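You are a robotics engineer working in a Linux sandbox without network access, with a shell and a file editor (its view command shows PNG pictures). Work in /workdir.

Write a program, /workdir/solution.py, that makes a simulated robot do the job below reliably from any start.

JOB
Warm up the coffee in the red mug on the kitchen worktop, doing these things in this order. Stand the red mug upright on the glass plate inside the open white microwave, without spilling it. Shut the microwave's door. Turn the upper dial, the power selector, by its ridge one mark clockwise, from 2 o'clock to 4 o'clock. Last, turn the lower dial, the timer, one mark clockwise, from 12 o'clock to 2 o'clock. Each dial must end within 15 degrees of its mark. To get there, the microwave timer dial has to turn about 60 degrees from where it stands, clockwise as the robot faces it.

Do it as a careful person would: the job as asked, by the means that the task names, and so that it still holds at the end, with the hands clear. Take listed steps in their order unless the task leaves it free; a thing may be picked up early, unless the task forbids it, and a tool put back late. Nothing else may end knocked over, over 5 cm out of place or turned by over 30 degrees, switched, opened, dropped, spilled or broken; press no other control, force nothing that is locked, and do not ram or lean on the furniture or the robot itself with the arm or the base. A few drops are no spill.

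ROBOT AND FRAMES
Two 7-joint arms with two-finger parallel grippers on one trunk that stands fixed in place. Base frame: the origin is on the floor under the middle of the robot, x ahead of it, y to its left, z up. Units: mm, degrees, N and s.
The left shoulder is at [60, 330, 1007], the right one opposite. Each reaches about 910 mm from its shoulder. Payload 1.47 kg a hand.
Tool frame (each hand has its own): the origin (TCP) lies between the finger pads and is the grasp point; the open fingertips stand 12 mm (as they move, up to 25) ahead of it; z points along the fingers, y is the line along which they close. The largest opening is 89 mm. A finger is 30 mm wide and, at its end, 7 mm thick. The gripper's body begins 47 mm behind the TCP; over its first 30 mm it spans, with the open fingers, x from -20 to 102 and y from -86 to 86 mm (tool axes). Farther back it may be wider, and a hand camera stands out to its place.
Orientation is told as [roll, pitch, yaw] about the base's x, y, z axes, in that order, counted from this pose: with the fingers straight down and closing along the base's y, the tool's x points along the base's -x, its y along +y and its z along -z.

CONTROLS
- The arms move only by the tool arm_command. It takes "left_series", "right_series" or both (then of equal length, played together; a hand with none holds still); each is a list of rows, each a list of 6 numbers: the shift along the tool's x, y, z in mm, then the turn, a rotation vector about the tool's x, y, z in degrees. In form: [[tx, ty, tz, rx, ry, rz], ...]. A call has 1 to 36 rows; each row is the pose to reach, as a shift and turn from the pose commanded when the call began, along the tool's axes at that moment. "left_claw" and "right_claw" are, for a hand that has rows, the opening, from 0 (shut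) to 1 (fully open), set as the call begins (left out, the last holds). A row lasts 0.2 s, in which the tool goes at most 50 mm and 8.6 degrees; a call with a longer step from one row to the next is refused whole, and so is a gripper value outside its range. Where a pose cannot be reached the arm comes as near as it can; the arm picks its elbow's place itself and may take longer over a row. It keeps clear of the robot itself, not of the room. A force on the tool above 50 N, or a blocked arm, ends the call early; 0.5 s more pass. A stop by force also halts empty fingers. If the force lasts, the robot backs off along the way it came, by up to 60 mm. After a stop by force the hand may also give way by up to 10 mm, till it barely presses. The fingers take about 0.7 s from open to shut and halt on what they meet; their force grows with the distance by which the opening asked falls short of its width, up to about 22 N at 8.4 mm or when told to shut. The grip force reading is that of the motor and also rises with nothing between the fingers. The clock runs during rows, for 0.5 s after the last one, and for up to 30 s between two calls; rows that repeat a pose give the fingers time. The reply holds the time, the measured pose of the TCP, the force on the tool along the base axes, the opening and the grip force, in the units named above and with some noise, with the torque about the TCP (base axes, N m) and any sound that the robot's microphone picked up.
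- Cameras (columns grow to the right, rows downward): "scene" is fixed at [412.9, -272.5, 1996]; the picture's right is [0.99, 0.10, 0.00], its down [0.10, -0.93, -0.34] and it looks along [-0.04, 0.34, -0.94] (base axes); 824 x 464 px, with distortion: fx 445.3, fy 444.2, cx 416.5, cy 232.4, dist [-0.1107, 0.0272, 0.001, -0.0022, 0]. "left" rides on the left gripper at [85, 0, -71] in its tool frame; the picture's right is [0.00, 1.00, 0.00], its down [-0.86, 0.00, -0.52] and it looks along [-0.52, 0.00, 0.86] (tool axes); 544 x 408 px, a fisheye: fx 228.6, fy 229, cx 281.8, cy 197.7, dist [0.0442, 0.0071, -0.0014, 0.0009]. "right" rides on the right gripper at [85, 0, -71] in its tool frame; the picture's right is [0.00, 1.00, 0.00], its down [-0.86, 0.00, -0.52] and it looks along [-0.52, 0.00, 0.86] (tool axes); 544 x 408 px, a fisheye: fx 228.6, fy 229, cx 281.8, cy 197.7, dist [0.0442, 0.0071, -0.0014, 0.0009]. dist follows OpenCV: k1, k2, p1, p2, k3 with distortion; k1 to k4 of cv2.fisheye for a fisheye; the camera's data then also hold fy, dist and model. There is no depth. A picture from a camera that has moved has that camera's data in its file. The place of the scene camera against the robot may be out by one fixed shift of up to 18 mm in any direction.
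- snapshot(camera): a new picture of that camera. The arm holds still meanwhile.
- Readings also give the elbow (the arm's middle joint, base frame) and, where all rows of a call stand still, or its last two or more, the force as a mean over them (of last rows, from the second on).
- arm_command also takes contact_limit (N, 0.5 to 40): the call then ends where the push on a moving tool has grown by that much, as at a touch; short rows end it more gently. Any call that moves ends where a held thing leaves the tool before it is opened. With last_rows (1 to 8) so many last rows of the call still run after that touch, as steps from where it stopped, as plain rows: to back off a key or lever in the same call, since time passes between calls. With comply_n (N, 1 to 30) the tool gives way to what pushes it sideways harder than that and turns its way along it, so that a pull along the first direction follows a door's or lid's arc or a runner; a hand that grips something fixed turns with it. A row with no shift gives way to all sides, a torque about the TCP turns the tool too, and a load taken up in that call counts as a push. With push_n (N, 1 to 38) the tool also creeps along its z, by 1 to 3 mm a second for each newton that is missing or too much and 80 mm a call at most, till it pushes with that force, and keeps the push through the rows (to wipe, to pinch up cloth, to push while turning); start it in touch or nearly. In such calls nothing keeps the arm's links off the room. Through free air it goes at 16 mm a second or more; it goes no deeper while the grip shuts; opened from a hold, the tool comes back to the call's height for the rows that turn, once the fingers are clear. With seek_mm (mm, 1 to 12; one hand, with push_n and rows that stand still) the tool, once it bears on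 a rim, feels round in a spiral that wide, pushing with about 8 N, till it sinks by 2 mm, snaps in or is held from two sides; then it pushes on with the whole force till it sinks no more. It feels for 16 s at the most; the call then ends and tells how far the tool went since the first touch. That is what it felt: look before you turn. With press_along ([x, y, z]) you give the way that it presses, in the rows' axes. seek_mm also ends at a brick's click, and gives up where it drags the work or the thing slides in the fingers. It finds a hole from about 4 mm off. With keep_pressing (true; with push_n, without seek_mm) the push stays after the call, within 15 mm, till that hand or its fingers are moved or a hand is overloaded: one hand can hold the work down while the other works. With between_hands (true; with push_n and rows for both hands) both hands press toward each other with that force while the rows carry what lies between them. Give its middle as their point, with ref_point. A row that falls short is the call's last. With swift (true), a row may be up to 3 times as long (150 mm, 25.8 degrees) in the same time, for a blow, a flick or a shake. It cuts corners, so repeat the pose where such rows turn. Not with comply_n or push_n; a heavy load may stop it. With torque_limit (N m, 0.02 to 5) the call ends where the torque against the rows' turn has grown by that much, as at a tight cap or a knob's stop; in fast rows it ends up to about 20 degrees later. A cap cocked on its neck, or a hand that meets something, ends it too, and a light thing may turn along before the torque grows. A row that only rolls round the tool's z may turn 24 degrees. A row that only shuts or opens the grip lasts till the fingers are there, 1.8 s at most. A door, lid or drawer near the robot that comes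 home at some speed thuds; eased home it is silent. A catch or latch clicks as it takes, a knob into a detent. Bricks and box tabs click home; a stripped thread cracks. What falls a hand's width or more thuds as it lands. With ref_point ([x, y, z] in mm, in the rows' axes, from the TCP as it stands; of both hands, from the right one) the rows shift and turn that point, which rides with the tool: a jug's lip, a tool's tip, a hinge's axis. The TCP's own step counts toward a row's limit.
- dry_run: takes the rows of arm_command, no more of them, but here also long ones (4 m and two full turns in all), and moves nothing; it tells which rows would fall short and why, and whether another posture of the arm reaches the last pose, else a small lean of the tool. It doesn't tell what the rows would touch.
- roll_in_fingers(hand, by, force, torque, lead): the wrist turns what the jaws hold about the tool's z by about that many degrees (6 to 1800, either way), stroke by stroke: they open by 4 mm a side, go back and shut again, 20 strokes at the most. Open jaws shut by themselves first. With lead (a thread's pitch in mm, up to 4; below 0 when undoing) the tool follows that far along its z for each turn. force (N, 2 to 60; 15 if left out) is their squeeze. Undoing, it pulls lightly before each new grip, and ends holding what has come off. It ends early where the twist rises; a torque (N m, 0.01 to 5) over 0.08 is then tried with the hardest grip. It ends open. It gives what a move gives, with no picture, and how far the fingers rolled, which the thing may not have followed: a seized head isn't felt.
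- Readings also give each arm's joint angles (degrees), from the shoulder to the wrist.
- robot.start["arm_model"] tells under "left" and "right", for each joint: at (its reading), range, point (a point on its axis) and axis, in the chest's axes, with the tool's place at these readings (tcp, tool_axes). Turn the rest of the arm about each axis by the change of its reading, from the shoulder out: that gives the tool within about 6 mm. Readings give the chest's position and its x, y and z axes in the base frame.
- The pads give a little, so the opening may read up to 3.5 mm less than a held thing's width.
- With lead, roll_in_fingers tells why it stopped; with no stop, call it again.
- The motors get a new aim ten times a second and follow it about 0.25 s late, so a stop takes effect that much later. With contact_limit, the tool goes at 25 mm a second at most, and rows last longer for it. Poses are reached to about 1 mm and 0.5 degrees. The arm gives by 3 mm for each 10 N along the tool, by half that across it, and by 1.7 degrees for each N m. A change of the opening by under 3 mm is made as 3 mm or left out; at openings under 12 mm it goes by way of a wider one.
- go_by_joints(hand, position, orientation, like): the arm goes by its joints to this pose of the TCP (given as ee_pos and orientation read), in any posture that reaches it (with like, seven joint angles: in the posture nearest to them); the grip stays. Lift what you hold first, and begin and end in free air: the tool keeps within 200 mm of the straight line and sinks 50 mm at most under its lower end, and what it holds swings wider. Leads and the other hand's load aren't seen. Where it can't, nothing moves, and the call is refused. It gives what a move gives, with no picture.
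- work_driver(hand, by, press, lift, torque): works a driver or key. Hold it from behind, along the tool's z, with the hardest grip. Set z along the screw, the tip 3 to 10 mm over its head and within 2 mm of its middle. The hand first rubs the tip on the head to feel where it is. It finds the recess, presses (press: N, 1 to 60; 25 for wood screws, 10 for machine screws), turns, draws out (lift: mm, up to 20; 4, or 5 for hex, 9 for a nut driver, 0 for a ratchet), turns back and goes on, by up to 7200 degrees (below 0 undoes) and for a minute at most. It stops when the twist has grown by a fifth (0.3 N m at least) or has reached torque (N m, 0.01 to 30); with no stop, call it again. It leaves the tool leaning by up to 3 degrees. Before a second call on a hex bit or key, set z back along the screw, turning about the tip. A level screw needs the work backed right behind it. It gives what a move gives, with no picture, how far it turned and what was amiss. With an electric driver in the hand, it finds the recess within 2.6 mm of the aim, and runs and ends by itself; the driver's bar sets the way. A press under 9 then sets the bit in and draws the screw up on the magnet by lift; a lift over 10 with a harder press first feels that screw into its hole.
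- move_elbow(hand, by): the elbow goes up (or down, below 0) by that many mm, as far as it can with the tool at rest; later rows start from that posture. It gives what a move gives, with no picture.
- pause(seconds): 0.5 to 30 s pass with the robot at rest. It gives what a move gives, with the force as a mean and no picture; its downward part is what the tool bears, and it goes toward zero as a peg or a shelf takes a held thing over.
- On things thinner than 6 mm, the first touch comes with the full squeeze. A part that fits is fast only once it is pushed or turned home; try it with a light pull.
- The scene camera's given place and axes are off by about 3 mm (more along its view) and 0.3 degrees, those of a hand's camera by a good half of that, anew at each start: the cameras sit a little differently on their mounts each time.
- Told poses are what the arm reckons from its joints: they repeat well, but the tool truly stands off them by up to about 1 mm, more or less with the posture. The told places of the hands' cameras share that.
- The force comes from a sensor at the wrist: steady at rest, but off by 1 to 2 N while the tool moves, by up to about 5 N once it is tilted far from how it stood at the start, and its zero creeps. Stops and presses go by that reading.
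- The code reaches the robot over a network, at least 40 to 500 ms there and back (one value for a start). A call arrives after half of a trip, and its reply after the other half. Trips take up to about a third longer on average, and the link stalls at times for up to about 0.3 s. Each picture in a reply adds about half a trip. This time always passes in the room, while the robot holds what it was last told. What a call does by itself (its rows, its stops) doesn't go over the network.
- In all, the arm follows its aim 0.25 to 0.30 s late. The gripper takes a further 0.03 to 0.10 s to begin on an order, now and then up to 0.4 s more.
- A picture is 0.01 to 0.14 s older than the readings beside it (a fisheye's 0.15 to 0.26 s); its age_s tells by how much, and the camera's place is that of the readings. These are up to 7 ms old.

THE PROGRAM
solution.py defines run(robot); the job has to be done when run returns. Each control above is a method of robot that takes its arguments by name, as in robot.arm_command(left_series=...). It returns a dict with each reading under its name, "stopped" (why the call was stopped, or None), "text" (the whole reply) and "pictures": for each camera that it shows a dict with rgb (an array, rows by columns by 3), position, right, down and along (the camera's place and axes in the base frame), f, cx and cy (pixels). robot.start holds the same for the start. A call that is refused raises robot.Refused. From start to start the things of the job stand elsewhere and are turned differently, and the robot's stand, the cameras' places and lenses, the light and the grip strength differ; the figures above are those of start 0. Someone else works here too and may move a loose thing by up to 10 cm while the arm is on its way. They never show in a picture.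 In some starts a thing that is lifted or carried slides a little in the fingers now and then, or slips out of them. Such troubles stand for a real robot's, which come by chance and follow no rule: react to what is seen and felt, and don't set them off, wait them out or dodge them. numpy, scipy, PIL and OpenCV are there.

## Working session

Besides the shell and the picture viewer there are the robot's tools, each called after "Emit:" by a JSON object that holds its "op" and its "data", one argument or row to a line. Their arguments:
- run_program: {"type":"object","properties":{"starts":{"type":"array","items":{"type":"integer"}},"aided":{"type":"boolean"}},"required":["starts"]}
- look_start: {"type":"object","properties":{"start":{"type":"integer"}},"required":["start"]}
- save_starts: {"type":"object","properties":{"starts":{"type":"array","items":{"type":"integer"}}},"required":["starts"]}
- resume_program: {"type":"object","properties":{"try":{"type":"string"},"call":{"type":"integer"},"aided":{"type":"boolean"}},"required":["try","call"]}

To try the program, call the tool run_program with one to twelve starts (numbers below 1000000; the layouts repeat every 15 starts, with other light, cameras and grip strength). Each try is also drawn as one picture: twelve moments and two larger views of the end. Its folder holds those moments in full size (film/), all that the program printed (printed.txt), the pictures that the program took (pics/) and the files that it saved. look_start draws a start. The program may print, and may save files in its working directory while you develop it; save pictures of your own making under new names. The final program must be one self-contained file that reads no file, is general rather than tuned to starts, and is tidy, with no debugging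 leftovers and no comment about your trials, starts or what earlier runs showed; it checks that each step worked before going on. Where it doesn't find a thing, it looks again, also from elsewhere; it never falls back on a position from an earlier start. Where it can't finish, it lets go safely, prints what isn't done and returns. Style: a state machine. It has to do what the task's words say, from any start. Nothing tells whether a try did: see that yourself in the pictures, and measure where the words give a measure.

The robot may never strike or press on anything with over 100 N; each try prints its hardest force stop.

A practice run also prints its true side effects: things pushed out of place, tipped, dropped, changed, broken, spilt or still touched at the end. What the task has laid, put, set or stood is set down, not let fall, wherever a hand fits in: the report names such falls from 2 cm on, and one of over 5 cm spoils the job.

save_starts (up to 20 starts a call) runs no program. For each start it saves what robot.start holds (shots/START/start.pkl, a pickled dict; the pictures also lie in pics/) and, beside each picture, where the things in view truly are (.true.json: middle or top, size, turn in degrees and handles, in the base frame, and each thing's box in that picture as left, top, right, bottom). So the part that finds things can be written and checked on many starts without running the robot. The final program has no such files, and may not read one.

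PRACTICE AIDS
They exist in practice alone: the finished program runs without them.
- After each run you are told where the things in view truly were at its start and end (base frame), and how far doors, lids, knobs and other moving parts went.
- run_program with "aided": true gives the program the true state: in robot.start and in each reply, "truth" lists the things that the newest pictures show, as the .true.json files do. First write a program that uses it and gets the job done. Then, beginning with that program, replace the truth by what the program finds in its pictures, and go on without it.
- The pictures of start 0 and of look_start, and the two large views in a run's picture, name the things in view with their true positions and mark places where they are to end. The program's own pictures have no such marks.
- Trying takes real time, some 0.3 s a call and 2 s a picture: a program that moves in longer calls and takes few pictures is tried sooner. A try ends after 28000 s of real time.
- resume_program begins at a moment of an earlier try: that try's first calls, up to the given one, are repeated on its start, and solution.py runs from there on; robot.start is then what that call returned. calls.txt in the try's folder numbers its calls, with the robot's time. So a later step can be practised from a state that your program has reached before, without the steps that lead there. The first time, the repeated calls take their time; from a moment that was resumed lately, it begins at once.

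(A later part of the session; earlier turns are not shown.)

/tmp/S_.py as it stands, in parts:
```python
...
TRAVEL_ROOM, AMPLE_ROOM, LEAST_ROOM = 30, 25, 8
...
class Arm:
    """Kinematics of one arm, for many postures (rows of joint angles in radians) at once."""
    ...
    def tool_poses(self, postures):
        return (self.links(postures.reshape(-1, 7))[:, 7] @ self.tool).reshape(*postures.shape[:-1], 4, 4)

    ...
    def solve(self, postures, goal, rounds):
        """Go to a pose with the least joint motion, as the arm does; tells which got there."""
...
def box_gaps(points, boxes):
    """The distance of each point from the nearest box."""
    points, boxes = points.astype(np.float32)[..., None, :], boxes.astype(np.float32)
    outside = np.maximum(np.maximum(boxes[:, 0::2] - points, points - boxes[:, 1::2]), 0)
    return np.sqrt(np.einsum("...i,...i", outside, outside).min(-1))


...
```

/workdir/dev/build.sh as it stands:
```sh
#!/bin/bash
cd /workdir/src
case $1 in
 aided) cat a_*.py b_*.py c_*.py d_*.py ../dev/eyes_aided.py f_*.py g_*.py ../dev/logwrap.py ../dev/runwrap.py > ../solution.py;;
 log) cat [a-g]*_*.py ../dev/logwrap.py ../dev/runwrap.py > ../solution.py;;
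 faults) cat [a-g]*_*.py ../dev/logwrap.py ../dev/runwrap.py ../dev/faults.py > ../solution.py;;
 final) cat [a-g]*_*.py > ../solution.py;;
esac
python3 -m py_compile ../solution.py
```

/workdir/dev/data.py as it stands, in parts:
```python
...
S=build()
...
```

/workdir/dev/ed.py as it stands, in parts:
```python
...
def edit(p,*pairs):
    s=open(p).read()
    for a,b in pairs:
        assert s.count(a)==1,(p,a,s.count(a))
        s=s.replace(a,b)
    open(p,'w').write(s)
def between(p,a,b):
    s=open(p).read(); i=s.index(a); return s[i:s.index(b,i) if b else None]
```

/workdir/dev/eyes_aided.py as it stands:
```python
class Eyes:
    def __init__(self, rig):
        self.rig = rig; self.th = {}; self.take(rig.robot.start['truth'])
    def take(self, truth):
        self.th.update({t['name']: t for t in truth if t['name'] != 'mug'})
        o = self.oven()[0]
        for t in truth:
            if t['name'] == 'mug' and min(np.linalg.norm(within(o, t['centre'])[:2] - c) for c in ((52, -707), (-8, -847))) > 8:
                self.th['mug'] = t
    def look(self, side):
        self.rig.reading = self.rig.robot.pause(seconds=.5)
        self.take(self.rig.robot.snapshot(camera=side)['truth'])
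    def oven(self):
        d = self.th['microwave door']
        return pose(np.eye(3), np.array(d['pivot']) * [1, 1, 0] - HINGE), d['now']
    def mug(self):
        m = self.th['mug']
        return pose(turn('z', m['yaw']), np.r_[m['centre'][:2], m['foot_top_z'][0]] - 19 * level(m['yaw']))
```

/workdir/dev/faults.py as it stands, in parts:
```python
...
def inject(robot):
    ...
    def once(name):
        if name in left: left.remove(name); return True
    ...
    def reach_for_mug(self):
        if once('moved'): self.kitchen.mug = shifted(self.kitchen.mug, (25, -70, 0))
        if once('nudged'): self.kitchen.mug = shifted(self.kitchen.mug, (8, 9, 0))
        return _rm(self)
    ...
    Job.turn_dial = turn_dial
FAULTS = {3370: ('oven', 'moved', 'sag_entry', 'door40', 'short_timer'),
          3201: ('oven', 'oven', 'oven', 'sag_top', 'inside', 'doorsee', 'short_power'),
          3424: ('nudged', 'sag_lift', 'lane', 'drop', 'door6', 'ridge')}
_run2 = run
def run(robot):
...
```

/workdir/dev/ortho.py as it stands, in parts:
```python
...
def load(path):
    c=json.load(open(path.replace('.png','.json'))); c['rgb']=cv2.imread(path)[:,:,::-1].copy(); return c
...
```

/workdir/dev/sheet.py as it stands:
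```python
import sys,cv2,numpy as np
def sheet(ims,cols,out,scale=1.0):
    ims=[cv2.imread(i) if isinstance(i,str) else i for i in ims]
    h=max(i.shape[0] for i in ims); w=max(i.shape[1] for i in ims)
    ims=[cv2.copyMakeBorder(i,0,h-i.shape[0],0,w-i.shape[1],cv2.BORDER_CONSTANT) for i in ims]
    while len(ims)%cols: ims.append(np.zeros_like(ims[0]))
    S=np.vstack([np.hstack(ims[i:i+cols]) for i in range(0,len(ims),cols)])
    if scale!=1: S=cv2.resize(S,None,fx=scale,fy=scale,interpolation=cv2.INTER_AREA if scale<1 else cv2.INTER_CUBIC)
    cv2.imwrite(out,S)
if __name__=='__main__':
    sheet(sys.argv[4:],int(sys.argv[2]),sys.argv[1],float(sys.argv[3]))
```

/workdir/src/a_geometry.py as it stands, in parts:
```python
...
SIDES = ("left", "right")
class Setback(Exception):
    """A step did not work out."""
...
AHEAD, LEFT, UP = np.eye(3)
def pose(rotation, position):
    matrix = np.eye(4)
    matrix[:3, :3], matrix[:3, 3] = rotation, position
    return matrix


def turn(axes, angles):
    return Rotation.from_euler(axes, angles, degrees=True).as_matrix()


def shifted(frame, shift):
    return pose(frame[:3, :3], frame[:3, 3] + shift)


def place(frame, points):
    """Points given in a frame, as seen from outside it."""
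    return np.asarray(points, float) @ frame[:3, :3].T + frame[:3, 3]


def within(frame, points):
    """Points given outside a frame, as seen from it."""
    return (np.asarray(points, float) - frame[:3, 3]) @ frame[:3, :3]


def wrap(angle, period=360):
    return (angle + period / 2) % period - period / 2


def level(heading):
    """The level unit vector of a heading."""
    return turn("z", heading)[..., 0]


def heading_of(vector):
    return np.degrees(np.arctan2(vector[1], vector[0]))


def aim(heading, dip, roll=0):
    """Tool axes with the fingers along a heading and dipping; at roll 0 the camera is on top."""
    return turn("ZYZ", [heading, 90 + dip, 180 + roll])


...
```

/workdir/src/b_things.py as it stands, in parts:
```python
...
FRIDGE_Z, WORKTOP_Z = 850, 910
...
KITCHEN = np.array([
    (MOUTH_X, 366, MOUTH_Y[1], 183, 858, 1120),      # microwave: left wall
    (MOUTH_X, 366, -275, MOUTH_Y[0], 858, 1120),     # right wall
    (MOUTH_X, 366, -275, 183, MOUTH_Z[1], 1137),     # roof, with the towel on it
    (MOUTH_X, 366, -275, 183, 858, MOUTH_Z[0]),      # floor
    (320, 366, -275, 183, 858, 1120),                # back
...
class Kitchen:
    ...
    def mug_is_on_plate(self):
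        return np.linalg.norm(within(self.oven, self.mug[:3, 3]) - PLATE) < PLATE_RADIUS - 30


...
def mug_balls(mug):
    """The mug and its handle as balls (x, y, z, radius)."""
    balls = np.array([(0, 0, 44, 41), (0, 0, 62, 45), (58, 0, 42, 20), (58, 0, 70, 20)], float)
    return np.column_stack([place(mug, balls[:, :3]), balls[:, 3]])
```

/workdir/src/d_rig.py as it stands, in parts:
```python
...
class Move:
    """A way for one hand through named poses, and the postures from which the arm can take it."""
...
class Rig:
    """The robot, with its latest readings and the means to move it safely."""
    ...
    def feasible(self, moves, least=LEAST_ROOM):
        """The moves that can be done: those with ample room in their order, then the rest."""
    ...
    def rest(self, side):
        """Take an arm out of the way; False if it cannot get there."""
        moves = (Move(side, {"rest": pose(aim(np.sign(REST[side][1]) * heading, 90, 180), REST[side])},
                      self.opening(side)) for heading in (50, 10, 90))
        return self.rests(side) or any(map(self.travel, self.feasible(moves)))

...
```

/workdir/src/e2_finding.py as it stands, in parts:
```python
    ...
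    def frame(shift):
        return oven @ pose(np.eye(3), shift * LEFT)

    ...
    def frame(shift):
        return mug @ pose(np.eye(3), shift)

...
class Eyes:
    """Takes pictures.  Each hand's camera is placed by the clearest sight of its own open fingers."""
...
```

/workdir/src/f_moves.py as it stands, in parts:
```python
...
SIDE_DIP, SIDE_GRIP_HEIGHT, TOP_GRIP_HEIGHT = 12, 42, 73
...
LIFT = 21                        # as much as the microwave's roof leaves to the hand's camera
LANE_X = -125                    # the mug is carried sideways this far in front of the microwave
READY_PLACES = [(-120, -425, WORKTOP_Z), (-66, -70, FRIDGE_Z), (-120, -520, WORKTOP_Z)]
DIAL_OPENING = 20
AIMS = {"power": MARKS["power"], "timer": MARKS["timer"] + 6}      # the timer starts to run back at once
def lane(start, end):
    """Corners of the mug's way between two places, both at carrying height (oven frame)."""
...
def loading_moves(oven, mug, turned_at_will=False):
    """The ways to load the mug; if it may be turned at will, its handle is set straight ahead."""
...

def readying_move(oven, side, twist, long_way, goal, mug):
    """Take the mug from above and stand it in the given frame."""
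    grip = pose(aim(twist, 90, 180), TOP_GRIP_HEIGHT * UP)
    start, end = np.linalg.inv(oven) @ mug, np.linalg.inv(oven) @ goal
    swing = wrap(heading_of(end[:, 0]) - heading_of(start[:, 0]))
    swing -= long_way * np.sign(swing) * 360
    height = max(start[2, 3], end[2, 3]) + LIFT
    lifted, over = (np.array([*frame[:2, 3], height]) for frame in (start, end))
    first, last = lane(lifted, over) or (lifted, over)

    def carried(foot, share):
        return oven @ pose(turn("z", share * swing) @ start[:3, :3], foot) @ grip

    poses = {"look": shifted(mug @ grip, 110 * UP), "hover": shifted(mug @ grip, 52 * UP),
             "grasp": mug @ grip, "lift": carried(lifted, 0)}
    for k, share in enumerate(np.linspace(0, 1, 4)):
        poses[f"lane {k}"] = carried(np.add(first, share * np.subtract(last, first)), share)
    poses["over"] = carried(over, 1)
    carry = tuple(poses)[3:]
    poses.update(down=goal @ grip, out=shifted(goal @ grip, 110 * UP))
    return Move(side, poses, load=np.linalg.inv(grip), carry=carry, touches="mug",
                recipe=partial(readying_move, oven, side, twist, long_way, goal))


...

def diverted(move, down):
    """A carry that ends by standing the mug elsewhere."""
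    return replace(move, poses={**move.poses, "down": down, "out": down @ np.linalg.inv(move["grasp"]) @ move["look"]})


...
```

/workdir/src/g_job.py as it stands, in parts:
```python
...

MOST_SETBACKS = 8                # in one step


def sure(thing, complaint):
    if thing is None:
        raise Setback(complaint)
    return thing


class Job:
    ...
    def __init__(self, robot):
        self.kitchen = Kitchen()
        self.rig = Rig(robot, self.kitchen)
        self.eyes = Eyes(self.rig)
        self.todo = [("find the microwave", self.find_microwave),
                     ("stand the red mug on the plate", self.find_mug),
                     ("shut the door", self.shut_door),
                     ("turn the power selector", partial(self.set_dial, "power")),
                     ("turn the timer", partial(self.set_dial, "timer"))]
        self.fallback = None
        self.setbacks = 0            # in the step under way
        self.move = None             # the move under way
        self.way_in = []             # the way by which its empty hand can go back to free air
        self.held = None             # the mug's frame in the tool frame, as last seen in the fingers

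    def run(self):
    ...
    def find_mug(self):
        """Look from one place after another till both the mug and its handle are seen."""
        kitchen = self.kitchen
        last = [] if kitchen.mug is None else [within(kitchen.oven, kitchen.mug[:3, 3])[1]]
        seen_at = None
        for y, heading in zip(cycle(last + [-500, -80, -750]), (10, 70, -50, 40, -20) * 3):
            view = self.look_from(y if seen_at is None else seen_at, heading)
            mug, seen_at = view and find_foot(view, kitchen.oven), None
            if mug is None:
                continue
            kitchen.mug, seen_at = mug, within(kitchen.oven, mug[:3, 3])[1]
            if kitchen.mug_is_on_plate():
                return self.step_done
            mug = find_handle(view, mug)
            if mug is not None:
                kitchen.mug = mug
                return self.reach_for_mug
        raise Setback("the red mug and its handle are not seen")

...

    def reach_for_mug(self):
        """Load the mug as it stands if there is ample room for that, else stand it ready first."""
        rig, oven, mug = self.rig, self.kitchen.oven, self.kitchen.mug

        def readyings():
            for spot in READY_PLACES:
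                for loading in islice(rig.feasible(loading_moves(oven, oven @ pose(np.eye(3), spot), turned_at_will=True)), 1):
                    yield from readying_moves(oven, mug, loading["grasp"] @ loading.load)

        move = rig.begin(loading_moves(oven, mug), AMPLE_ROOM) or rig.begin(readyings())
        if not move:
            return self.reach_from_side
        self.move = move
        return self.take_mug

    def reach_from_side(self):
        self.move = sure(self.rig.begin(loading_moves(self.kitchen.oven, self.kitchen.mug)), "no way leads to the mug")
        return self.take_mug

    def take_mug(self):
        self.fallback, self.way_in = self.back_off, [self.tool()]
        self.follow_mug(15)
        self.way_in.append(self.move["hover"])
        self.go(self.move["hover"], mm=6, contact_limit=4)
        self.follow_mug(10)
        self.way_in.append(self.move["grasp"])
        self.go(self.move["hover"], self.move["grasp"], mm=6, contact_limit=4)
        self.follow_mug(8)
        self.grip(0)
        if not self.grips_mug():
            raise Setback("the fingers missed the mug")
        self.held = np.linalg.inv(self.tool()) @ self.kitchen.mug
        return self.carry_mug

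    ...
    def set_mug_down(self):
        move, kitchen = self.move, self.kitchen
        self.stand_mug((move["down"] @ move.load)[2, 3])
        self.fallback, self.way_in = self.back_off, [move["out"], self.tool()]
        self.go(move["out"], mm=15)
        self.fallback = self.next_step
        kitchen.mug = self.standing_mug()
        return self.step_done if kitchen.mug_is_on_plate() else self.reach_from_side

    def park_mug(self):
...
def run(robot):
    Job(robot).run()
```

```bash
cd /workdir; cp -r src /tmp/src_v3; dev/build.sh final; cat dev/data.py dev/ed.py; ls dev runs shots; cat dev/fake.py
```

```text
import sys,pickle,glob,numpy as np,cv2,importlib.util,time
from sheet import sheet
import types
def build():
    src=''.join(open(f).read() for f in sorted(glob.glob('/workdir/src/[a-g]*_*.py')))
    open('/tmp/S_.py','w').write(src)
    spec=importlib.util.spec_from_file_location('S','/tmp/S_.py'); S=importlib.util.module_from_spec(spec); sys.modules['S']=S; spec.loader.exec_module(S); return S
S=build()
RUNS={0:'005_start0',3:'005_start3',**{n:f'006_start{n}' for n in(1,2,4,5,6,7,8)},**{n:f'007_start{n}' for n in range(9,15)}}
def shots(run): return pickle.load(open(f'/workdir/runs/{RUNS.get(run,run)}/shots.pkl','rb'))
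def true_oven(sh):
    for s in sh:
        for t in s['truth'] or []:
            if t['name']=='microwave door': return S.pose(np.eye(3),np.array(t['pivot'])*[1,1,0]-S.HINGE)
def thing(s,name,oven=None):
    for t in s['truth'] or []:
        if t['name']==name and (name!='mug' or min(np.linalg.norm(S.within(oven,t['centre'])[:2]-c) for c in((52,-707),(-8,-847)))>8): return t
def true_mug(s,oven):
    m=thing(s,'mug',oven)
    if m: return S.pose(S.turn('z',m['yaw']),np.array(m['centre'])-[0,0,47.3]-19*S.level(m['yaw']))
def rig_at(sh,s):
    st=dict(sh[0]['reading']); 
    class R: start=st
    r=S.Rig(R,S.Kitchen()); r.reading=s['reading']; return r
def view(sh,s,cam=None):
    r=rig_at(sh,s); return S.View(s['picture'],S.camera_pose(s['picture']) if cam is None else cam,np.vstack([r.body(h) for h in S.SIDES]))
def draw(s,v,outlines=(),mask=False,zoom=1,pts=()):
    im=s['picture']['rgb'][:,:,::-1].copy()
    if mask: im[v.depth<9e4]=im[v.depth<9e4]//2+np.array([100,0,0],np.uint8)
    if zoom!=1: im=cv2.resize(im,None,fx=zoom,fy=zoom,interpolation=cv2.INTER_CUBIC)
    for o,c in zip(outlines,[(0,255,0),(255,255,0),(255,0,255),(0,255,255)]*5):
        for p in v.project(o[:,0] if o.ndim==3 else o): cv2.circle(im,tuple((((p+.5)*zoom-.5)*16).clip(-1e6,1e6).astype(int)),16,c,-1,cv2.LINE_AA,4)
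    return im
def mounts(sh):
    out={}
    for h in S.SIDES:
        c=[]
        for s in [s for s in sh if s['camera']==h and s['reading'][h+'_width']>88][:3]:
            T=rig_at(sh,s).tool(h); e,q=S.mount_error(view(sh,s),T); c.append((q,S.shifted(np.linalg.inv(T)@S.camera_pose(s['picture']),e)))
        out[h]=max(c,key=lambda t:t[0])[1]
    return out
def views(run,pick=None):
    sh=shots(run); m=mounts(sh); out=[]
    for i,s in enumerate(sh):
        s['i']=i
        if pick is None or pick(s):
            s['tool']=None if s['camera']=='scene' else rig_at(sh,s).tool(s['camera'])
            s['view']=view(sh,s,None if s['camera']=='scene' else s['tool']@m[s['camera']]); out.append(s)
    return true_oven(sh),out
def rect(s,frame,axis,val,ar,br,k=1.5,grid=50,gain=None):
    a=np.arange(ar[0],ar[1],np.sign(ar[1]-ar[0])/k); b=np.arange(br[0],br[1],np.sign(br[1]-br[0])/k)
    A,B=np.meshgrid(a,b); V=np.full_like(A,val)
    uv=s['view'].project(S.place(frame,np.stack({'x':(V,A,B),'z':(B,A,V),'y':(A,V,B)}[axis],-1))).astype(np.float32)
    im=cv2.remap(s['picture']['rgb'][:,:,::-1].copy(),uv[...,0],uv[...,1],cv2.INTER_CUBIC)
    if gain: im=np.clip((im.astype(float)-np.percentile(im,gain))*255/(np.percentile(im,100-gain)-np.percentile(im,gain)),0,255).astype(np.uint8)
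    ov=im.copy()
    for v in range(int(np.ceil(min(ar)/grid))*grid,int(max(ar)),grid):
        i=int(round(abs(v-ar[0])*k)); cv2.line(ov,(i,0),(i,im.shape[0]),(255,0,0),1); cv2.putText(im,str(v),(i+2,11),0,.38,(0,200,0),1,cv2.LINE_AA)
    for v in range(int(np.ceil(min(br)/grid))*grid,int(max(br)),grid):
        i=int(round(abs(v-br[0])*k)); cv2.line(ov,(0,i),(im.shape[1],i),(255,0,0),1); cv2.putText(im,str(v),(2,i-2),0,.38,(0,200,0),1,cv2.LINE_AA)
    return cv2.addWeighted(im,.8,ov,.2,0)
import os
os.chdir('/workdir/src')
def edit(p,*pairs):
    s=open(p).read()
    for a,b in pairs:
        assert s.count(a)==1,(p,a,s.count(a))
        s=s.replace(a,b)
    open(p,'w').write(s)
def between(p,a,b):
    s=open(p).read(); i=s.index(a); return s[i:s.index(b,i) if b else None]
dev:
base.py
build.sh
calib.py
data.py
ed.py
edges.py
explore1.py
eyes_aided.py
fake.py
faults.py
inhand.py
kin.py
learn.py
logwrap.py
ortho.py
plan.py
probe.py
runwrap.py
sheet.py
slides.py
study.py
summ.py

runs:
002_start0
003_start3
004_start0
004_start3
005_start0
005_start3
006_start1
006_start2
006_start4
006_start5
006_start6
006_start7
006_start8
007_start10
007_start11
007_start12
007_start13
007_start14
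007_start9
008_start15
008_start24
009_start15
009_start16
009_start17
009_start18
009_start19
009_start20
010_start21
010_start22
010_start23
010_start25
010_start26
010_start27
010_start28
010_start29
011_start0
011_start1
011_start3

shots:
0
1
10
11
12
13
14
2
3
4
5
6
7
8
9
"""Kinematic stand-in for the robot, to try the planner on made-up layouts."""
import sys, pickle, copy, time, numpy as np, importlib.util
spec=importlib.util.spec_from_file_location('S','/workdir/solution.py'); S=importlib.util.module_from_spec(spec); sys.modules['S']=S; spec.loader.exec_module(S)
from scipy.spatial.transform import Rotation as Rot
class Fake:
    class Refused(Exception): pass
    def __init__(s,start,oven,mug):
        s.start=dict(start); s.arms={h:S.Arm(start,h) for h in S.SIDES}; s.q={h:np.radians(start[h+'_joint angles']) for h in S.SIDES}
        s.w={h:88.8 for h in S.SIDES}; s.oven,s.mug,s.held,s.n,s.travel=oven,mug,None,0,0; s.door=90; s.start['truth']=s.truth(); s.lifts=0
    def truth(s):
        y=S.heading_of(s.mug[:,0]); c=s.mug[:3,3]+19*S.level(y)
        return [dict(name='mug',centre=c,yaw=y,foot_top_z=[s.mug[2,3]]),dict(name='microwave door',pivot=S.place(s.oven,S.HINGE),now=s.door)]
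    def read(s,stop=None):
        s.n+=1; r=dict(stopped=stop,text='',clock=s.n,truth=s.truth())
        for h in S.SIDES:
            T=s.arms[h].tool_poses(s.q[h]); r.update({h+'_ee_pos':T[:3,3],h+'_orientation':S.roll_pitch_yaw(T),h+'_width':s.w[h],h+'_joint angles':np.degrees(s.q[h]),h+'_wrist_force':[0,0,0],h+'_wrist_torque':[0,0,0],h+'_grip_force':0})
        return r
    def pause(s,seconds): return s.read()
    def snapshot(s,camera): return s.read()
    def dry_run(s,**k): return dict(stopped=None,text='all rows are reached')
    def go_by_joints(s,hand,position,orientation,like): s.travel+=np.abs(np.radians(like)-s.q[hand]).max(); print('BYJ',s.tag,hand); s.q[hand]=np.radians(like); return s.read()
    def arm_command(s,**k):
        h='left' if 'left_series' in k else 'right'; A=s.arms[h]; T0=A.tool_poses(s.q[h]); rows=np.array(k[h+'_series'])
        assert len(rows)<=36; d=np.diff(np.vstack([np.zeros(6),rows]),axis=0); assert np.linalg.norm(d[:,:3],axis=1).max()<=50
        if h+'_claw' in k:
            s.w[h]=k[h+'_claw']*88.8
            if s.held and s.held[0]==h: s.held=None
            if s.w[h]<70 and np.linalg.norm((T0-s.mug)[:2,3])<10: s.held=(h,np.linalg.inv(T0)@s.mug); s.w[h]=77; s.lifts+=1
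            elif s.w[h]<7 and abs(S.within(s.oven,T0[:3,3])[1]+221)<5: s.w[h]=7
        for i,r in enumerate(rows):
            T=T0@S.pose(Rot.from_rotvec(r[3:],degrees=True).as_matrix(),r[:3]); q,ok=A.solve(s.q[h][None],T,12); s.q[h]=q[0]
            if not ok[0]: print('  !! falls short',s.tag if hasattr(s,'tag') else '')
            if s.held and s.held[0]==h:
                s.mug=T@s.held[1]; f=S.within(s.oven,s.mug[:3,3]); z=902 if f[0]>90 else 910 if f[1]<-357 else 850
                if f[2]<z-.1 and 'contact_limit' in k: s.mug[2,3]=z; return s.read('stopped: the force on the tool changed')
        return s.read()
def layout(n):
    import json
    st=pickle.load(open(f'/workdir/shots/{n}/start.pkl','rb')); th={}
    for c in ['scene','left','right']:
        for t in json.load(open(f'/workdir/shots/{n}/pics/000_{c}.true.json'))['things']: th.setdefault(t['name'],t)
    m=th['mug']
    return st,S.pose(np.eye(3),np.array(th['microwave door']['pivot'])*[1,1,0]-S.HINGE),S.pose(S.turn('z',m['yaw']),np.r_[m['centre'][:2],910]-19*S.level(m['yaw']))
if __name__=='__main__':
    import io,contextlib
    for n in map(int,sys.argv[1:]):
        f=Fake(*layout(n)); t=time.time(); o=io.StringIO()
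        with contextlib.redirect_stdout(o):
            try: S._run(f)
            except S.Setback as e: print('SETBACK',e)
        print(n,f.oven[:2,3],'lifts',f.lifts,'travel',round(np.degrees(f.travel)),'cpu',round(time.time()-t),[l for l in o.getvalue().split('\n') if any(w in l for w in('_move','SETBACK','!!','power ','timer '))],sorted({l for l in o.getvalue().split('\n') if 'BYJ' in l}),'calls',f.n,flush=True)
```

```bash
cd /workdir/dev; cat > fake.py <<'EOF'
"""Kinematic stand-in for the robot, to try the planner on made-up layouts."""
import sys, pickle, time, json, io, contextlib, numpy as np
from data import S
from scipy.spatial.transform import Rotation as Rot
class Fake:
    class Refused(Exception): pass
    def __init__(s,start,oven,mug,door=90):
        s.start=dict(start); s.arms={h:S.Arm(start,h) for h in S.SIDES}; s.q={h:np.radians(start[h+'_joint angles']) for h in S.SIDES}
        s.w={h:88.8 for h in S.SIDES}; s.oven,s.mug,s.held,s.n=oven,mug,None,0; s.door=door; s.lifts=0; s.dials={'power':60,'timer':0}; s.rows=0
    def read(s,stop=None,text=''):
        s.n+=1; r=dict(stopped=stop,text=text,clock=s.n)
        for h in S.SIDES:
            T=s.arms[h].tool_poses(s.q[h]); r.update({h+'_ee_pos':T[:3,3],h+'_orientation':Rot.from_matrix(T[:3,:3]@S.FINGERS_DOWN).as_euler('xyz',degrees=True),h+'_width':s.w[h],h+'_joint angles':np.degrees(s.q[h])})
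        return r
    def pause(s,seconds): return s.read()
    def arm_command(s,**k):
        h='left' if 'left_series' in k else 'right'; A=s.arms[h]; T0=A.tool_poses(s.q[h]); rows=np.array(k[h+'_series']); s.rows+=len(rows)
        assert len(rows)<=36; d=np.diff(np.vstack([np.zeros(6),rows]),axis=0); assert np.linalg.norm(d[:,:3],axis=1).max()<=55
        if h+'_claw' in k:
            s.w[h]=k[h+'_claw']*88.8
            if s.held and s.held[0]==h and s.w[h]>80: s.held=None
            if s.w[h]<70 and np.linalg.norm((T0-s.mug)[:2,3])<10: s.held=(h,np.linalg.inv(T0)@s.mug); s.w[h]=77; s.lifts+=1
            elif s.w[h]<7 and abs(S.within(s.oven,T0[:3,3])[1]+221)<5 and s.door==0: s.w[h]=7; s.dials['power' if T0[2,3]>1000 else 'timer']=120 if T0[2,3]>1000 else 66
        for i,r in enumerate(rows):
            T=T0@S.pose(Rot.from_rotvec(r[3:],degrees=True).as_matrix(),r[:3]); q,ok=A.solve(s.q[h][None],T,12); s.q[h]=q[0]
            if not ok[0]: print('  !! falls short')
            if k.get('contact_limit')==25: s.door=0; return s.read('stop','click')
            if k.get('contact_limit')==3 and S.within(s.oven,T[:3,3])[0]>-46: return s.read('stop')
            if s.held and s.held[0]==h:
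                s.mug=T@s.held[1]; f=S.within(s.oven,s.mug[:3,3]); z=902 if f[0]>90 and f[1]>-200 else 910 if f[1]<-357 else 850
                if f[2]<z-.1 and 'contact_limit' in k: s.mug[2,3]=z; return s.read('stopped: the force on the tool changed')
        return s.read()
def play(f):
    S.Eyes.look=lambda self,side: True
    S.find_oven=lambda v: f.oven; S.find_door=lambda v,o: f.door; S.refit_panel=lambda v,o: o
    S.find_foot=lambda v,o: f.mug.copy(); S.find_handle=S.refit_foot=S.refit_held_mug=lambda v,m: f.mug.copy(); S.find_ridge=lambda v,o,n: f.dials[n]
    o=io.StringIO(); t=time.process_time(); used=[]
    b=S.Rig.begin
    def begin(self,*a):
        m=b(self,*a)
        if m and m.touches=='mug': used.append(f"{m.side[0]}{m.recipe.func.__name__[:4]}{[x for x in m.recipe.args[2:] if np.ndim(x)==0]}r{m.room:.0f}")
        return m
    S.Rig.begin=begin
    with contextlib.redirect_stdout(o): S.run(f)
    S.Rig.begin=b
    return o.getvalue().strip().split('\n'),used,time.process_time()-t
def layout(n):
    st=pickle.load(open(f'/workdir/shots/{n}/start.pkl','rb')); th={}
    for c in ['scene','left','right']:
        for t in json.load(open(f'/workdir/shots/{n}/pics/000_{c}.true.json'))['things']: th.setdefault(t['name'],t)
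    m=th['mug']
    return st,S.pose(np.eye(3),np.array(th['microwave door']['pivot'])*[1,1,0]-S.HINGE),S.pose(S.turn('z',m['yaw']),np.r_[m['centre'][:2],910]-19*S.level(m['yaw'])),th['microwave door']['now']
def made_up(seed,moved=True):
    rng=np.random.default_rng(seed); st,_,_,_=layout(int(rng.integers(15))); _,oven,_,_=layout(int(rng.integers(15))); _,_,_,door=layout(int(rng.integers(15)))
    oven=S.shifted(oven,np.r_[rng.uniform(-30,30,2),0])
    while True:
        a=rng.uniform(0,360); p=np.array([rng.uniform(-145,-50),rng.uniform(-655,-395),910])+moved*rng.uniform(30,100)*S.level(a)
        mug=S.pose(S.turn('z',rng.uniform(0,360)),p); b=S.mug_balls(mug)
        if p[0]>-150 and p[1]<-396 and (S.box_gaps(b[:,:3],S.KITCHEN[11:17])-b[:,3]).min()>5: return st,oven,oven@mug,door
if __name__=='__main__':
    if sys.argv[1]=='list':
        for n in range(15):
            st,o,m,d=layout(n); print(n,o[:2,3].round(),S.within(o,m[:3,3]).round(),round(S.heading_of(m[:,0])),d)
    else:
        S.MOST_SETBACKS=2
        for n in (range(*map(int,sys.argv[2:])) if len(sys.argv)==4 else map(int,sys.argv[2].split(','))):
            st,o,m,d=made_up(n,sys.argv[1]=='moved') if sys.argv[1]!='real' else layout(n); out,used,t=play(f:=Fake(st,o,m,d))
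            print(n,o[:2,3].round(),S.within(o,m[:3,3])[:2].round(),round(S.heading_of(m[:,0])),used,'ok' if out==['The coffee is warming up.'] else list(dict.fromkeys(out)),f'cpu {t:.0f} rows {f.rows}',flush=True)
EOF
export OMP_NUM_THREADS=1 OPENBLAS_NUM_THREADS=1; python3 fake.py list; timeout 200 python3 fake.py real 0 2
```

```text
0 [654. 227.] [ -49. -454.  910.] 167 90.0
1 [554. -23.] [ -93. -502.  910.] 137 90.0
2 [654. 227.] [-112. -660.  910.] 153 90.0
3 [754. 227.] [-144. -554.  910.] -31 90.0
4 [704. 277.] [ -91. -517.  910.] 159 90.0
5 [554. 227.] [-104. -543.  910.] -62 90.0
6 [754. 227.] [-135. -621.  910.] 72 90.0
7 [654. 227.] [-119. -594.  910.] 88 90.0
8 [654. 227.] [-147. -592.  910.] 85 90.0
9 [554. -23.] [ -79. -594.  910.] -146 90.0
10 [554. 227.] [-148. -595.  910.] -36 90.0
11 [754. 227.] [-136. -424.  910.] 50 90.0
12 [754. 227.] [ -82. -496.  910.] -92 90.0
13 [704. 277.] [-126. -477.  910.] 29 90.0
14 [704. -23.] [ -80. -398.  910.] 169 90.0
0 [654. 227.] [ -49. -454.] 167 ['rread[180, 0]r29', 'lload[10, 10, 165]r43'] ok cpu 14 rows 766
1 [554. -23.] [ -93. -502.] 137 ['rread[0, 0]r72', 'rload[-48, -8, 165]r31'] ok cpu 18 rows 903/tmp/S_.py:498: UserWarning: Gimbal lock detected. Setting third angle to zero since it is not possible to uniquely determine all angles.
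  self.reading = self.robot.arm_command(**{side + "_series": rows}, **options)
/tmp/S_.py:505: UserWarning: Gimbal lock detected. Setting third angle to zero since it is not possible to uniquely determine all angles.
  self.reading = self.robot.arm_command(**{side + "_series": [[0.0] * 6] * 5, side + "_claw": opening / FULL_OPENING})
```

```bash
cd /workdir/dev; export OMP_NUM_THREADS=1 OPENBLAS_NUM_THREADS=1; (timeout 560 python3 -W ignore fake.py moved 0 25 > /tmp/fz_a.txt 2>&1 &  timeout 560 python3 -W ignore fake.py moved 25 50 > /tmp/fz_b.txt 2>&1; wait); cat /tmp/fz_a.txt /tmp/fz_b.txt
```

```text
0 [526. -52.] [-137. -498.] 108 ['rread[180, 0]r103', 'rload[-68, -8, 165]r35'] ok cpu 23 rows 877
1 [633. 254.] [-121. -565.] 73 ['rread[180, 0]r100', 'lload[10, 10, 165]r46'] ok cpu 29 rows 743
2 [773. 203.] [-103. -626.] 99 ['rread[180, 0]r86', 'lload[-10, 10, 165]r46'] ok cpu 29 rows 812
3 [572. -18.] [ -70. -507.] -96 ['rload[-68, -8, 165]r35'] ok cpu 12 rows 680
4 [733. -48.] [-142. -473.] -46 ['rload[-8, -8, 165]r43'] ok cpu 29 rows 921
5 [755. 214.] [ -77. -538.] 18 ['rread[0, 0]r56', 'lload[-30, 10, 165]r55'] ok cpu 46 rows 820
6 [646. 219.] [ -32. -484.] -115 [] ['Setback: no way leads to the mug', 'Not done: stand the red mug on the plate, shut the door, turn the power selector, turn the timer'] cpu 10 rows 47
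7 [571. -39.] [ -89. -570.] -73 ['rload[-48, -8, 165]r40'] ok cpu 18 rows 739
8 [693. 294.] [ -69. -582.] 39 ['rread[0, 1]r49', 'lload[10, 10, 165]r45'] ok cpu 30 rows 885
9 [710. 294.] [ -78. -523.] 10 ['lload[10, 10, 165]r30'] ok cpu 12 rows 656
10 [724. -44.] [ -81. -462.] -11 ['rload[-8, -8, 165]r43'] ok cpu 17 rows 685
11 [560. -51.] [ -33. -605.] -19 ['rload[-48, -8, 165]r38'] ok cpu 8 rows 718
12 [735. 208.] [-145. -450.] -37 ['lload[-50, 10, 165]r55'] ok cpu 25 rows 671
13 [773. 213.] [ -82. -447.] 158 [] ['Setback: no way leads to the mug', 'Not done: stand the red mug on the plate, shut the door, turn the power selector, turn the timer'] cpu 20 rows 97
14 [766. 249.] [-143. -519.] 168 ['rread[0, 0]r103', 'lload[-30, 10, 165]r55'] ok cpu 24 rows 786
15 [545. 200.] [ -64. -632.] 89 ['rread[180, 0]r51', 'lload[-10, 10, 165]r43'] ok cpu 22 rows 803
16 [630. 218.] [-114. -513.] -111 ['rread[180, 0]r93', 'lload[-10, 10, 165]r33'] ok cpu 40 rows 810
17 [757. 219.] [ -92. -473.] -95 ['rread[0, 0]r71', 'lload[10, 10, 165]r55'] ok cpu 30 rows 795
18 [541. 202.] [ -48. -399.] -40 ['rload[-8, -8, 165]r43'] ok cpu 24 rows 719
19 [740. 201.] [-100. -602.] -127 ['rread[180, 0]r79', 'lload[10, 10, 165]r53'] ok cpu 30 rows 855
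20 [681. 278.] [-133. -568.] 26 ['lload[10, 10, 165]r42'] ok cpu 15 rows 688
25 [637. 219.] [ -42. -396.] 44 ['lload[10, 10, 165]r43'] ok cpu 11 rows 614
26 [628. 240.] [ -77. -529.] -160 ['rread[180, 0]r56', 'lload[-10, 10, 165]r42'] ok cpu 29 rows 773
27 [531. 216.] [-127. -413.] -76 ['rload[-48, -8, 165]r27'] ok cpu 21 rows 724
28 [770. 199.] [ -22. -397.] -168 [] ['Setback: no way leads to the mug', 'Not done: stand the red mug on the plate, shut the door, turn the power selector, turn the timer'] cpu 17 rows 62
29 [655. 213.] [-104. -512.] 8 ['lload[-3, -3, 165]r37'] ok cpu 12 rows 643
30 [730. 233.] [ -55. -607.] 144 ['rread[0, 0]r35', 'lload[10, 10, 135]r72'] ok cpu 34 rows 869
31 [714. 275.] [ -72. -539.] -111 ['rread[180, 0]r51', 'lload[10, 10, 165]r42'] ok cpu 28 rows 819
32 [647. 216.] [ -82. -475.] -61 ['lload[-23, -3, 165]r36'] ok cpu 16 rows 760
33 [778. 212.] [ -40. -443.] -171 [] ['Setback: no way leads to the mug', 'Not done: stand the red mug on the plate, shut the door, turn the power selector, turn the timer'] cpu 23 rows 101
34 [639. 236.] [ -68. -609.] -134 ['rread[180, 0]r48', 'lload[10, 10, 165]r45'] ok cpu 25 rows 823
35 [580. 254.] [ -68. -484.] -68 ['lload[-30, 10, 165]r44'] ok cpu 9 rows 739
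36 [678. 221.] [-134. -599.] 89 ['rread[180, 0]r103', 'lload[10, 10, 165]r44'] ok cpu 32 rows 845
37 [528. 239.] [-147. -658.] 23 ['rread[0, 0]r103', 'lload[-10, 10, 165]r44'] ok cpu 14 rows 799
38 [667. 235.] [ -82. -465.] 158 ['rread[180, 0]r61', 'lload[10, 10, 165]r43'] ok cpu 13 rows 756
39 [632. 215.] [-110. -638.] -21 ['lload[-30, 10, 165]r45'] ok cpu 12 rows 718
40 [581. 201.] [ -77. -581.] -143 ['rread[0, 0]r56', 'lload[-23, -3, 165]r38'] ok cpu 30 rows 860
41 [682.  -3.] [ -70. -581.] 122 ['rread[0, 0]r49', 'rload[15, 15, 165]r32'] ok cpu 17 rows 804
42 [776. 239.] [  18. -410.] 46 [] ['Setback: no way leads to the mug', 'Not done: stand the red mug on the plate, shut the door, turn the power selector, turn the timer'] cpu 22 rows 65
43 [525.  -3.] [-101. -408.] 100 ['rread[180, 0]r91', 'rload[-68, -8, 165]r35'] ok cpu 29 rows 1178
44 [548.   5.] [ -35. -567.] -116 ['rread[150, 0]r15', 'rload[-48, -8, 165]r43'] ok cpu 28 rows 902
45 [670. 246.] [-142. -453.] 147 ['rread[180, 0]r103', 'lload[10, 10, 165]r42'] ok cpu 24 rows 818
46 [690. 284.] [ -60. -525.] -176 ['rread[180, 0]r39', 'lload[10, 10, 165]r42'] ok cpu 15 rows 810
47 [752. 203.] [ -26. -622.] -175 [] ['Setback: no way leads to the mug', 'Not done: stand the red mug on the plate, shut the door, turn the power selector, turn the timer'] cpu 16 rows 59
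48 [555. 239.] [-102. -556.] -82 ['lload[-50, 10, 165]r42'] ok cpu 10 rows 722
49 [548. 234.] [ -55. -666.] -76 ['lload[-50, 10, 165]r38'] ok cpu 16 rows 849
```

```bash
cd /workdir/dev; cat > /tmp/e1.py <<'EOF'
import sys; sys.path.insert(0,'/workdir/dev')
from ed import *
edit('f_moves.py',
(between('f_moves.py','def readying_move(','def diverted('), '''def readying_move(oven, side, axes, long_way, goal, mug):
    """Take the mug from above, the tool's axes given in its frame, and stand it in the goal frame."""
    grip = pose(axes, TOP_GRIP_HEIGHT * UP)
    hover, look = (shifted(grip, rise * axes[:, 2] / axes[2, 2]) for rise in (52, 110))
    start, end = np.linalg.inv(oven) @ mug, np.linalg.inv(oven) @ goal
    swing = wrap(heading_of(end[:, 0]) - heading_of(start[:, 0]))
    swing -= long_way * np.sign(swing) * 360
    height = max(start[2, 3], end[2, 3]) + LIFT
    lifted, over = (np.array([*frame[:2, 3], height]) for frame in (start, end))
    first, last = np.array(lane(lifted, over) or (lifted, over))

    def carried(foot, share):
        return oven @ pose(turn("z", share * swing) @ start[:3, :3], foot) @ grip

    poses = {"look": mug @ look, "hover": mug @ hover, "grasp": mug @ grip, "lift": carried(lifted, 0)}
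    for k, share in enumerate(np.linspace(0, 1, 4)):
        poses[f"lane {k}"] = carried(first + share * (last - first), share)
    poses["over"] = carried(over, 1)
    carry = tuple(poses)[3:]
    poses.update(down=goal @ grip, out=goal @ look)
    return Move(side, poses, load=np.linalg.inv(grip), carry=carry, touches="mug",
                recipe=partial(readying_move, oven, side, axes, long_way, goal))


def readying_moves(oven, mug, goal):
    """The ways to stand the mug in about the goal frame."""
    for side, slant, twist, long_way, flip in product(SIDES[::-1], (0, 22, -22), (0, 30, -30), (0, 1), (0, 180)):
        yield readying_move(oven, side, aim(flip + twist, 90, 180), long_way, goal @ pose(turn("z", slant), 0), mug)


def fetching_moves(oven, mug):
    """The ways to draw a mug that stands far off or hemmed in to the front, with a leaning hand."""
    for side, twist, dip, flip, roll, spot in product(SIDES[::-1], (0, 25, -25, 48, -48), (72, 55), (0, 180), (0, 180),
                                                      WORKTOP_PLACES):
        yield readying_move(oven, side, aim(flip + twist, dip, roll), 0, pose(mug[:3, :3], place(oven, spot)), mug)


'''),
('READY_PLACES = [(-120, -425, WORKTOP_Z), (-66, -70, FRIDGE_Z), (-120, -520, WORKTOP_Z)]\n',
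 'WORKTOP_PLACES = [(-120, -425, WORKTOP_Z), (-120, -520, WORKTOP_Z)]\nREADY_PLACES = [WORKTOP_PLACES[0], (-66, -70, FRIDGE_Z), WORKTOP_PLACES[1]]\n'))
edit('g_job.py',
(between('g_job.py','    def reach_for_mug(self):','    def take_mug(self):'), '''    def reach_for_mug(self):
        """Load the mug as it stands if there is room for that; else stand it ready, or at least nearer."""
        rig, oven, mug = self.rig, self.kitchen.oven, self.kitchen.mug

        def readyings():
            for spot in READY_PLACES:
                loadings = loading_moves(oven, oven @ pose(np.eye(3), spot), turned_at_will=True)
                for loading in islice(rig.feasible(loadings), 1):
                    yield from readying_moves(oven, mug, loading["grasp"] @ loading.load)

        self.move = sure(rig.begin(loading_moves(oven, mug), LEAST_ROOM if self.stopovers else AMPLE_ROOM)
                         or rig.begin(readyings())
                         or rig.begin(loading_moves(oven, mug))
                         or rig.begin(fetching_moves(oven, mug)), "no way leads to the mug")
        return self.take_mug

'''),
('''        return self.step_done if kitchen.mug_is_on_plate() else self.reach_from_side
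''','''        if kitchen.mug_is_on_plate():
            return self.step_done
        self.stopovers += 1
        if self.stopovers > MOST_STOPOVERS:
            raise Setback("the mug is still not on the plate")
        return self.reach_for_mug
'''),
('MOST_SETBACKS = 8                # in one step\n','MOST_SETBACKS = 8                # in one step\nMOST_STOPOVERS = 4               # any more count as setbacks\n'),
('''        self.move = None             # the move under way
''','''        self.stopovers = 0           # how often the mug has been stood down short of the plate
        self.move = None             # the move under way
'''))
EOF
python3 /tmp/e1.py; sed -i 's/ reach_from_side//' logwrap.py
sed -i 's/{\[x for x in m.recipe.args\[2:\] if np.ndim(x)==0\]}/{[x if np.ndim(x)==0 else (round(S.heading_of(x[:,1])-90),round(np.degrees(np.arcsin(-x[2,2]))),"top" if x[2,0]>0 else "low") for x in m.recipe.args[2:] if np.shape(x) in((),(3,3))]}/; s/used.append(f"\(.*\)")$/used.append(f"""\1""")/' fake.py
export OMP_NUM_THREADS=1 OPENBLAS_NUM_THREADS=1; (timeout 560 python3 -W ignore fake.py moved 6,13,28 > /tmp/fz_a.txt 2>&1 &  timeout 560 python3 -W ignore fake.py moved 33,42,47 > /tmp/fz_b.txt 2>&1; wait); cat /tmp/fz_a.txt /tmp/fz_b.txt
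```

```text
6 [646. 219.] [ -32. -484.] -115 ["rread[(-205, 72, 'low'), 0]r54", "rread[(-180, 90, 'low'), 0]r103", 'lload[-10, 10, 165]r43'] ok cpu 44 rows 902
13 [773. 213.] [ -82. -447.] 158 ["rread[(0, 72, 'top'), 0]r117", "rread[(-180, 90, 'low'), 0]r103", 'lload[-30, 10, 165]r55'] ok cpu 44 rows 908
28 [770. 199.] [ -22. -397.] -168 ["rread[(0, 72, 'top'), 0]r68", "rread[(0, 90, 'low'), 0]r103", 'lload[-10, 10, 165]r49'] ok cpu 22 rows 892
33 [778. 212.] [ -40. -443.] -171 ["rread[(0, 72, 'top'), 0]r75", "rread[(-180, 90, 'low'), 0]r103", 'lload[-30, 10, 165]r55'] ok cpu 41 rows 921
42 [776. 239.] [  18. -410.] 46 ["rread[(-48, 72, 'low'), 0]r36", 'lload[10, 10, 165]r55'] ok cpu 33 rows 780
47 [752. 203.] [ -26. -622.] -175 ["rread[(-180, 72, 'low'), 0]r66", "rread[(-180, 90, 'low'), 0]r103", 'lload[10, 10, 165]r55'] ok cpu 40 rows 899
```

```bash
cd /workdir/dev; export OMP_NUM_THREADS=1 OPENBLAS_NUM_THREADS=1; nohup python3 -W ignore fake.py moved 50 130 > /tmp/fz_c.txt 2>&1 &
cd /workdir/dev; python3 - <<'EOF'
import pickle
for n in range(15):
    st=pickle.load(open(f'/workdir/shots/{n}/start.pkl','rb')); print(n,int(round(st['left_ee_pos'][0]*10)),end='; ')
EOF
python3 - <<'EOF'
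import re
p='/workdir/dev/faults.py'; s=open(p).read()
s=s.replace("""        if once('moved'): self.kitchen.mug = shifted(self.kitchen.mug, (25, -70, 0))
""","""        if once('moved'): self.kitchen.mug = shifted(self.kitchen.mug, (-30, -60, 0))
        for f in list(left):
            if isinstance(f, tuple):
                left.remove(f); x, y, swing, dip, roll = f; k = self.kitchen
                goal = pose(k.mug[:3, :3] @ turn('z', swing), place(k.oven, (x, y, WORKTOP_Z)))
                m = self.rig.begin(readying_move(k.oven, 'right', aim(flip + tw, dip, roll), 0, goal, k.mug) for tw in (0, 25, -25, 48, -48) for flip in (0, 180))
                print('hide', f, m and m.room)
                if m:
                    self.move = m; st = self.take_mug
                    while st != self.reach_for_mug: st = st()
                    self.rig.rest('right'); self.stopovers = 0; k.mug = None
                    return self.find_mug
""")
s=s[:s.index('FAULTS = ')]+"""FAULTS = {}
"""+s[s.index('_run2 = run'):]
open(p,'w').write(s)
EOF
cat faults.py | tail -8
```

```text
0 3370; 1 3201; 2 3211; 3 3424; 4 3005; 5 3221; 6 3454; 7 3306; 8 3527; 9 3200; 10 3397; 11 3233; 12 3312; 13 3348; 14 3860;     def turn_dial(self, name):
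        if once('short_' + name): self.move.poses['turned'] = blend(self.move['grasp'], self.move['turned'], .4)
        return _td(self, name)
    Job.turn_dial = turn_dial
FAULTS = {}
_run2 = run
def run(robot):
    inject(robot); _run2(robot)
```

```bash
cd /workdir/dev; sed -i "s/^FAULTS = {}/FAULTS = {3370: ('moved', (-32, -484, 78, 72, 180)), 3233: ((15, -410, 0, 72, 180),), 3424: ((-35, -445, -140, 55, 0),), 3454: ((-26, -622, 113, 55, 180),), 3860: ((0, -400, 0, 55, 0),)}/" faults.py; ./build.sh faults; tail -5 ../solution.py
```

```text
    Job.turn_dial = turn_dial
FAULTS = {3370: ('moved', (-32, -484, 78, 72, 180)), 3233: ((15, -410, 0, 72, 180),), 3424: ((-35, -445, -140, 55, 0),), 3454: ((-26, -622, 113, 55, 180),), 3860: ((0, -400, 0, 55, 0),)}
_run2 = run
def run(robot):
    inject(robot); _run2(robot)
```

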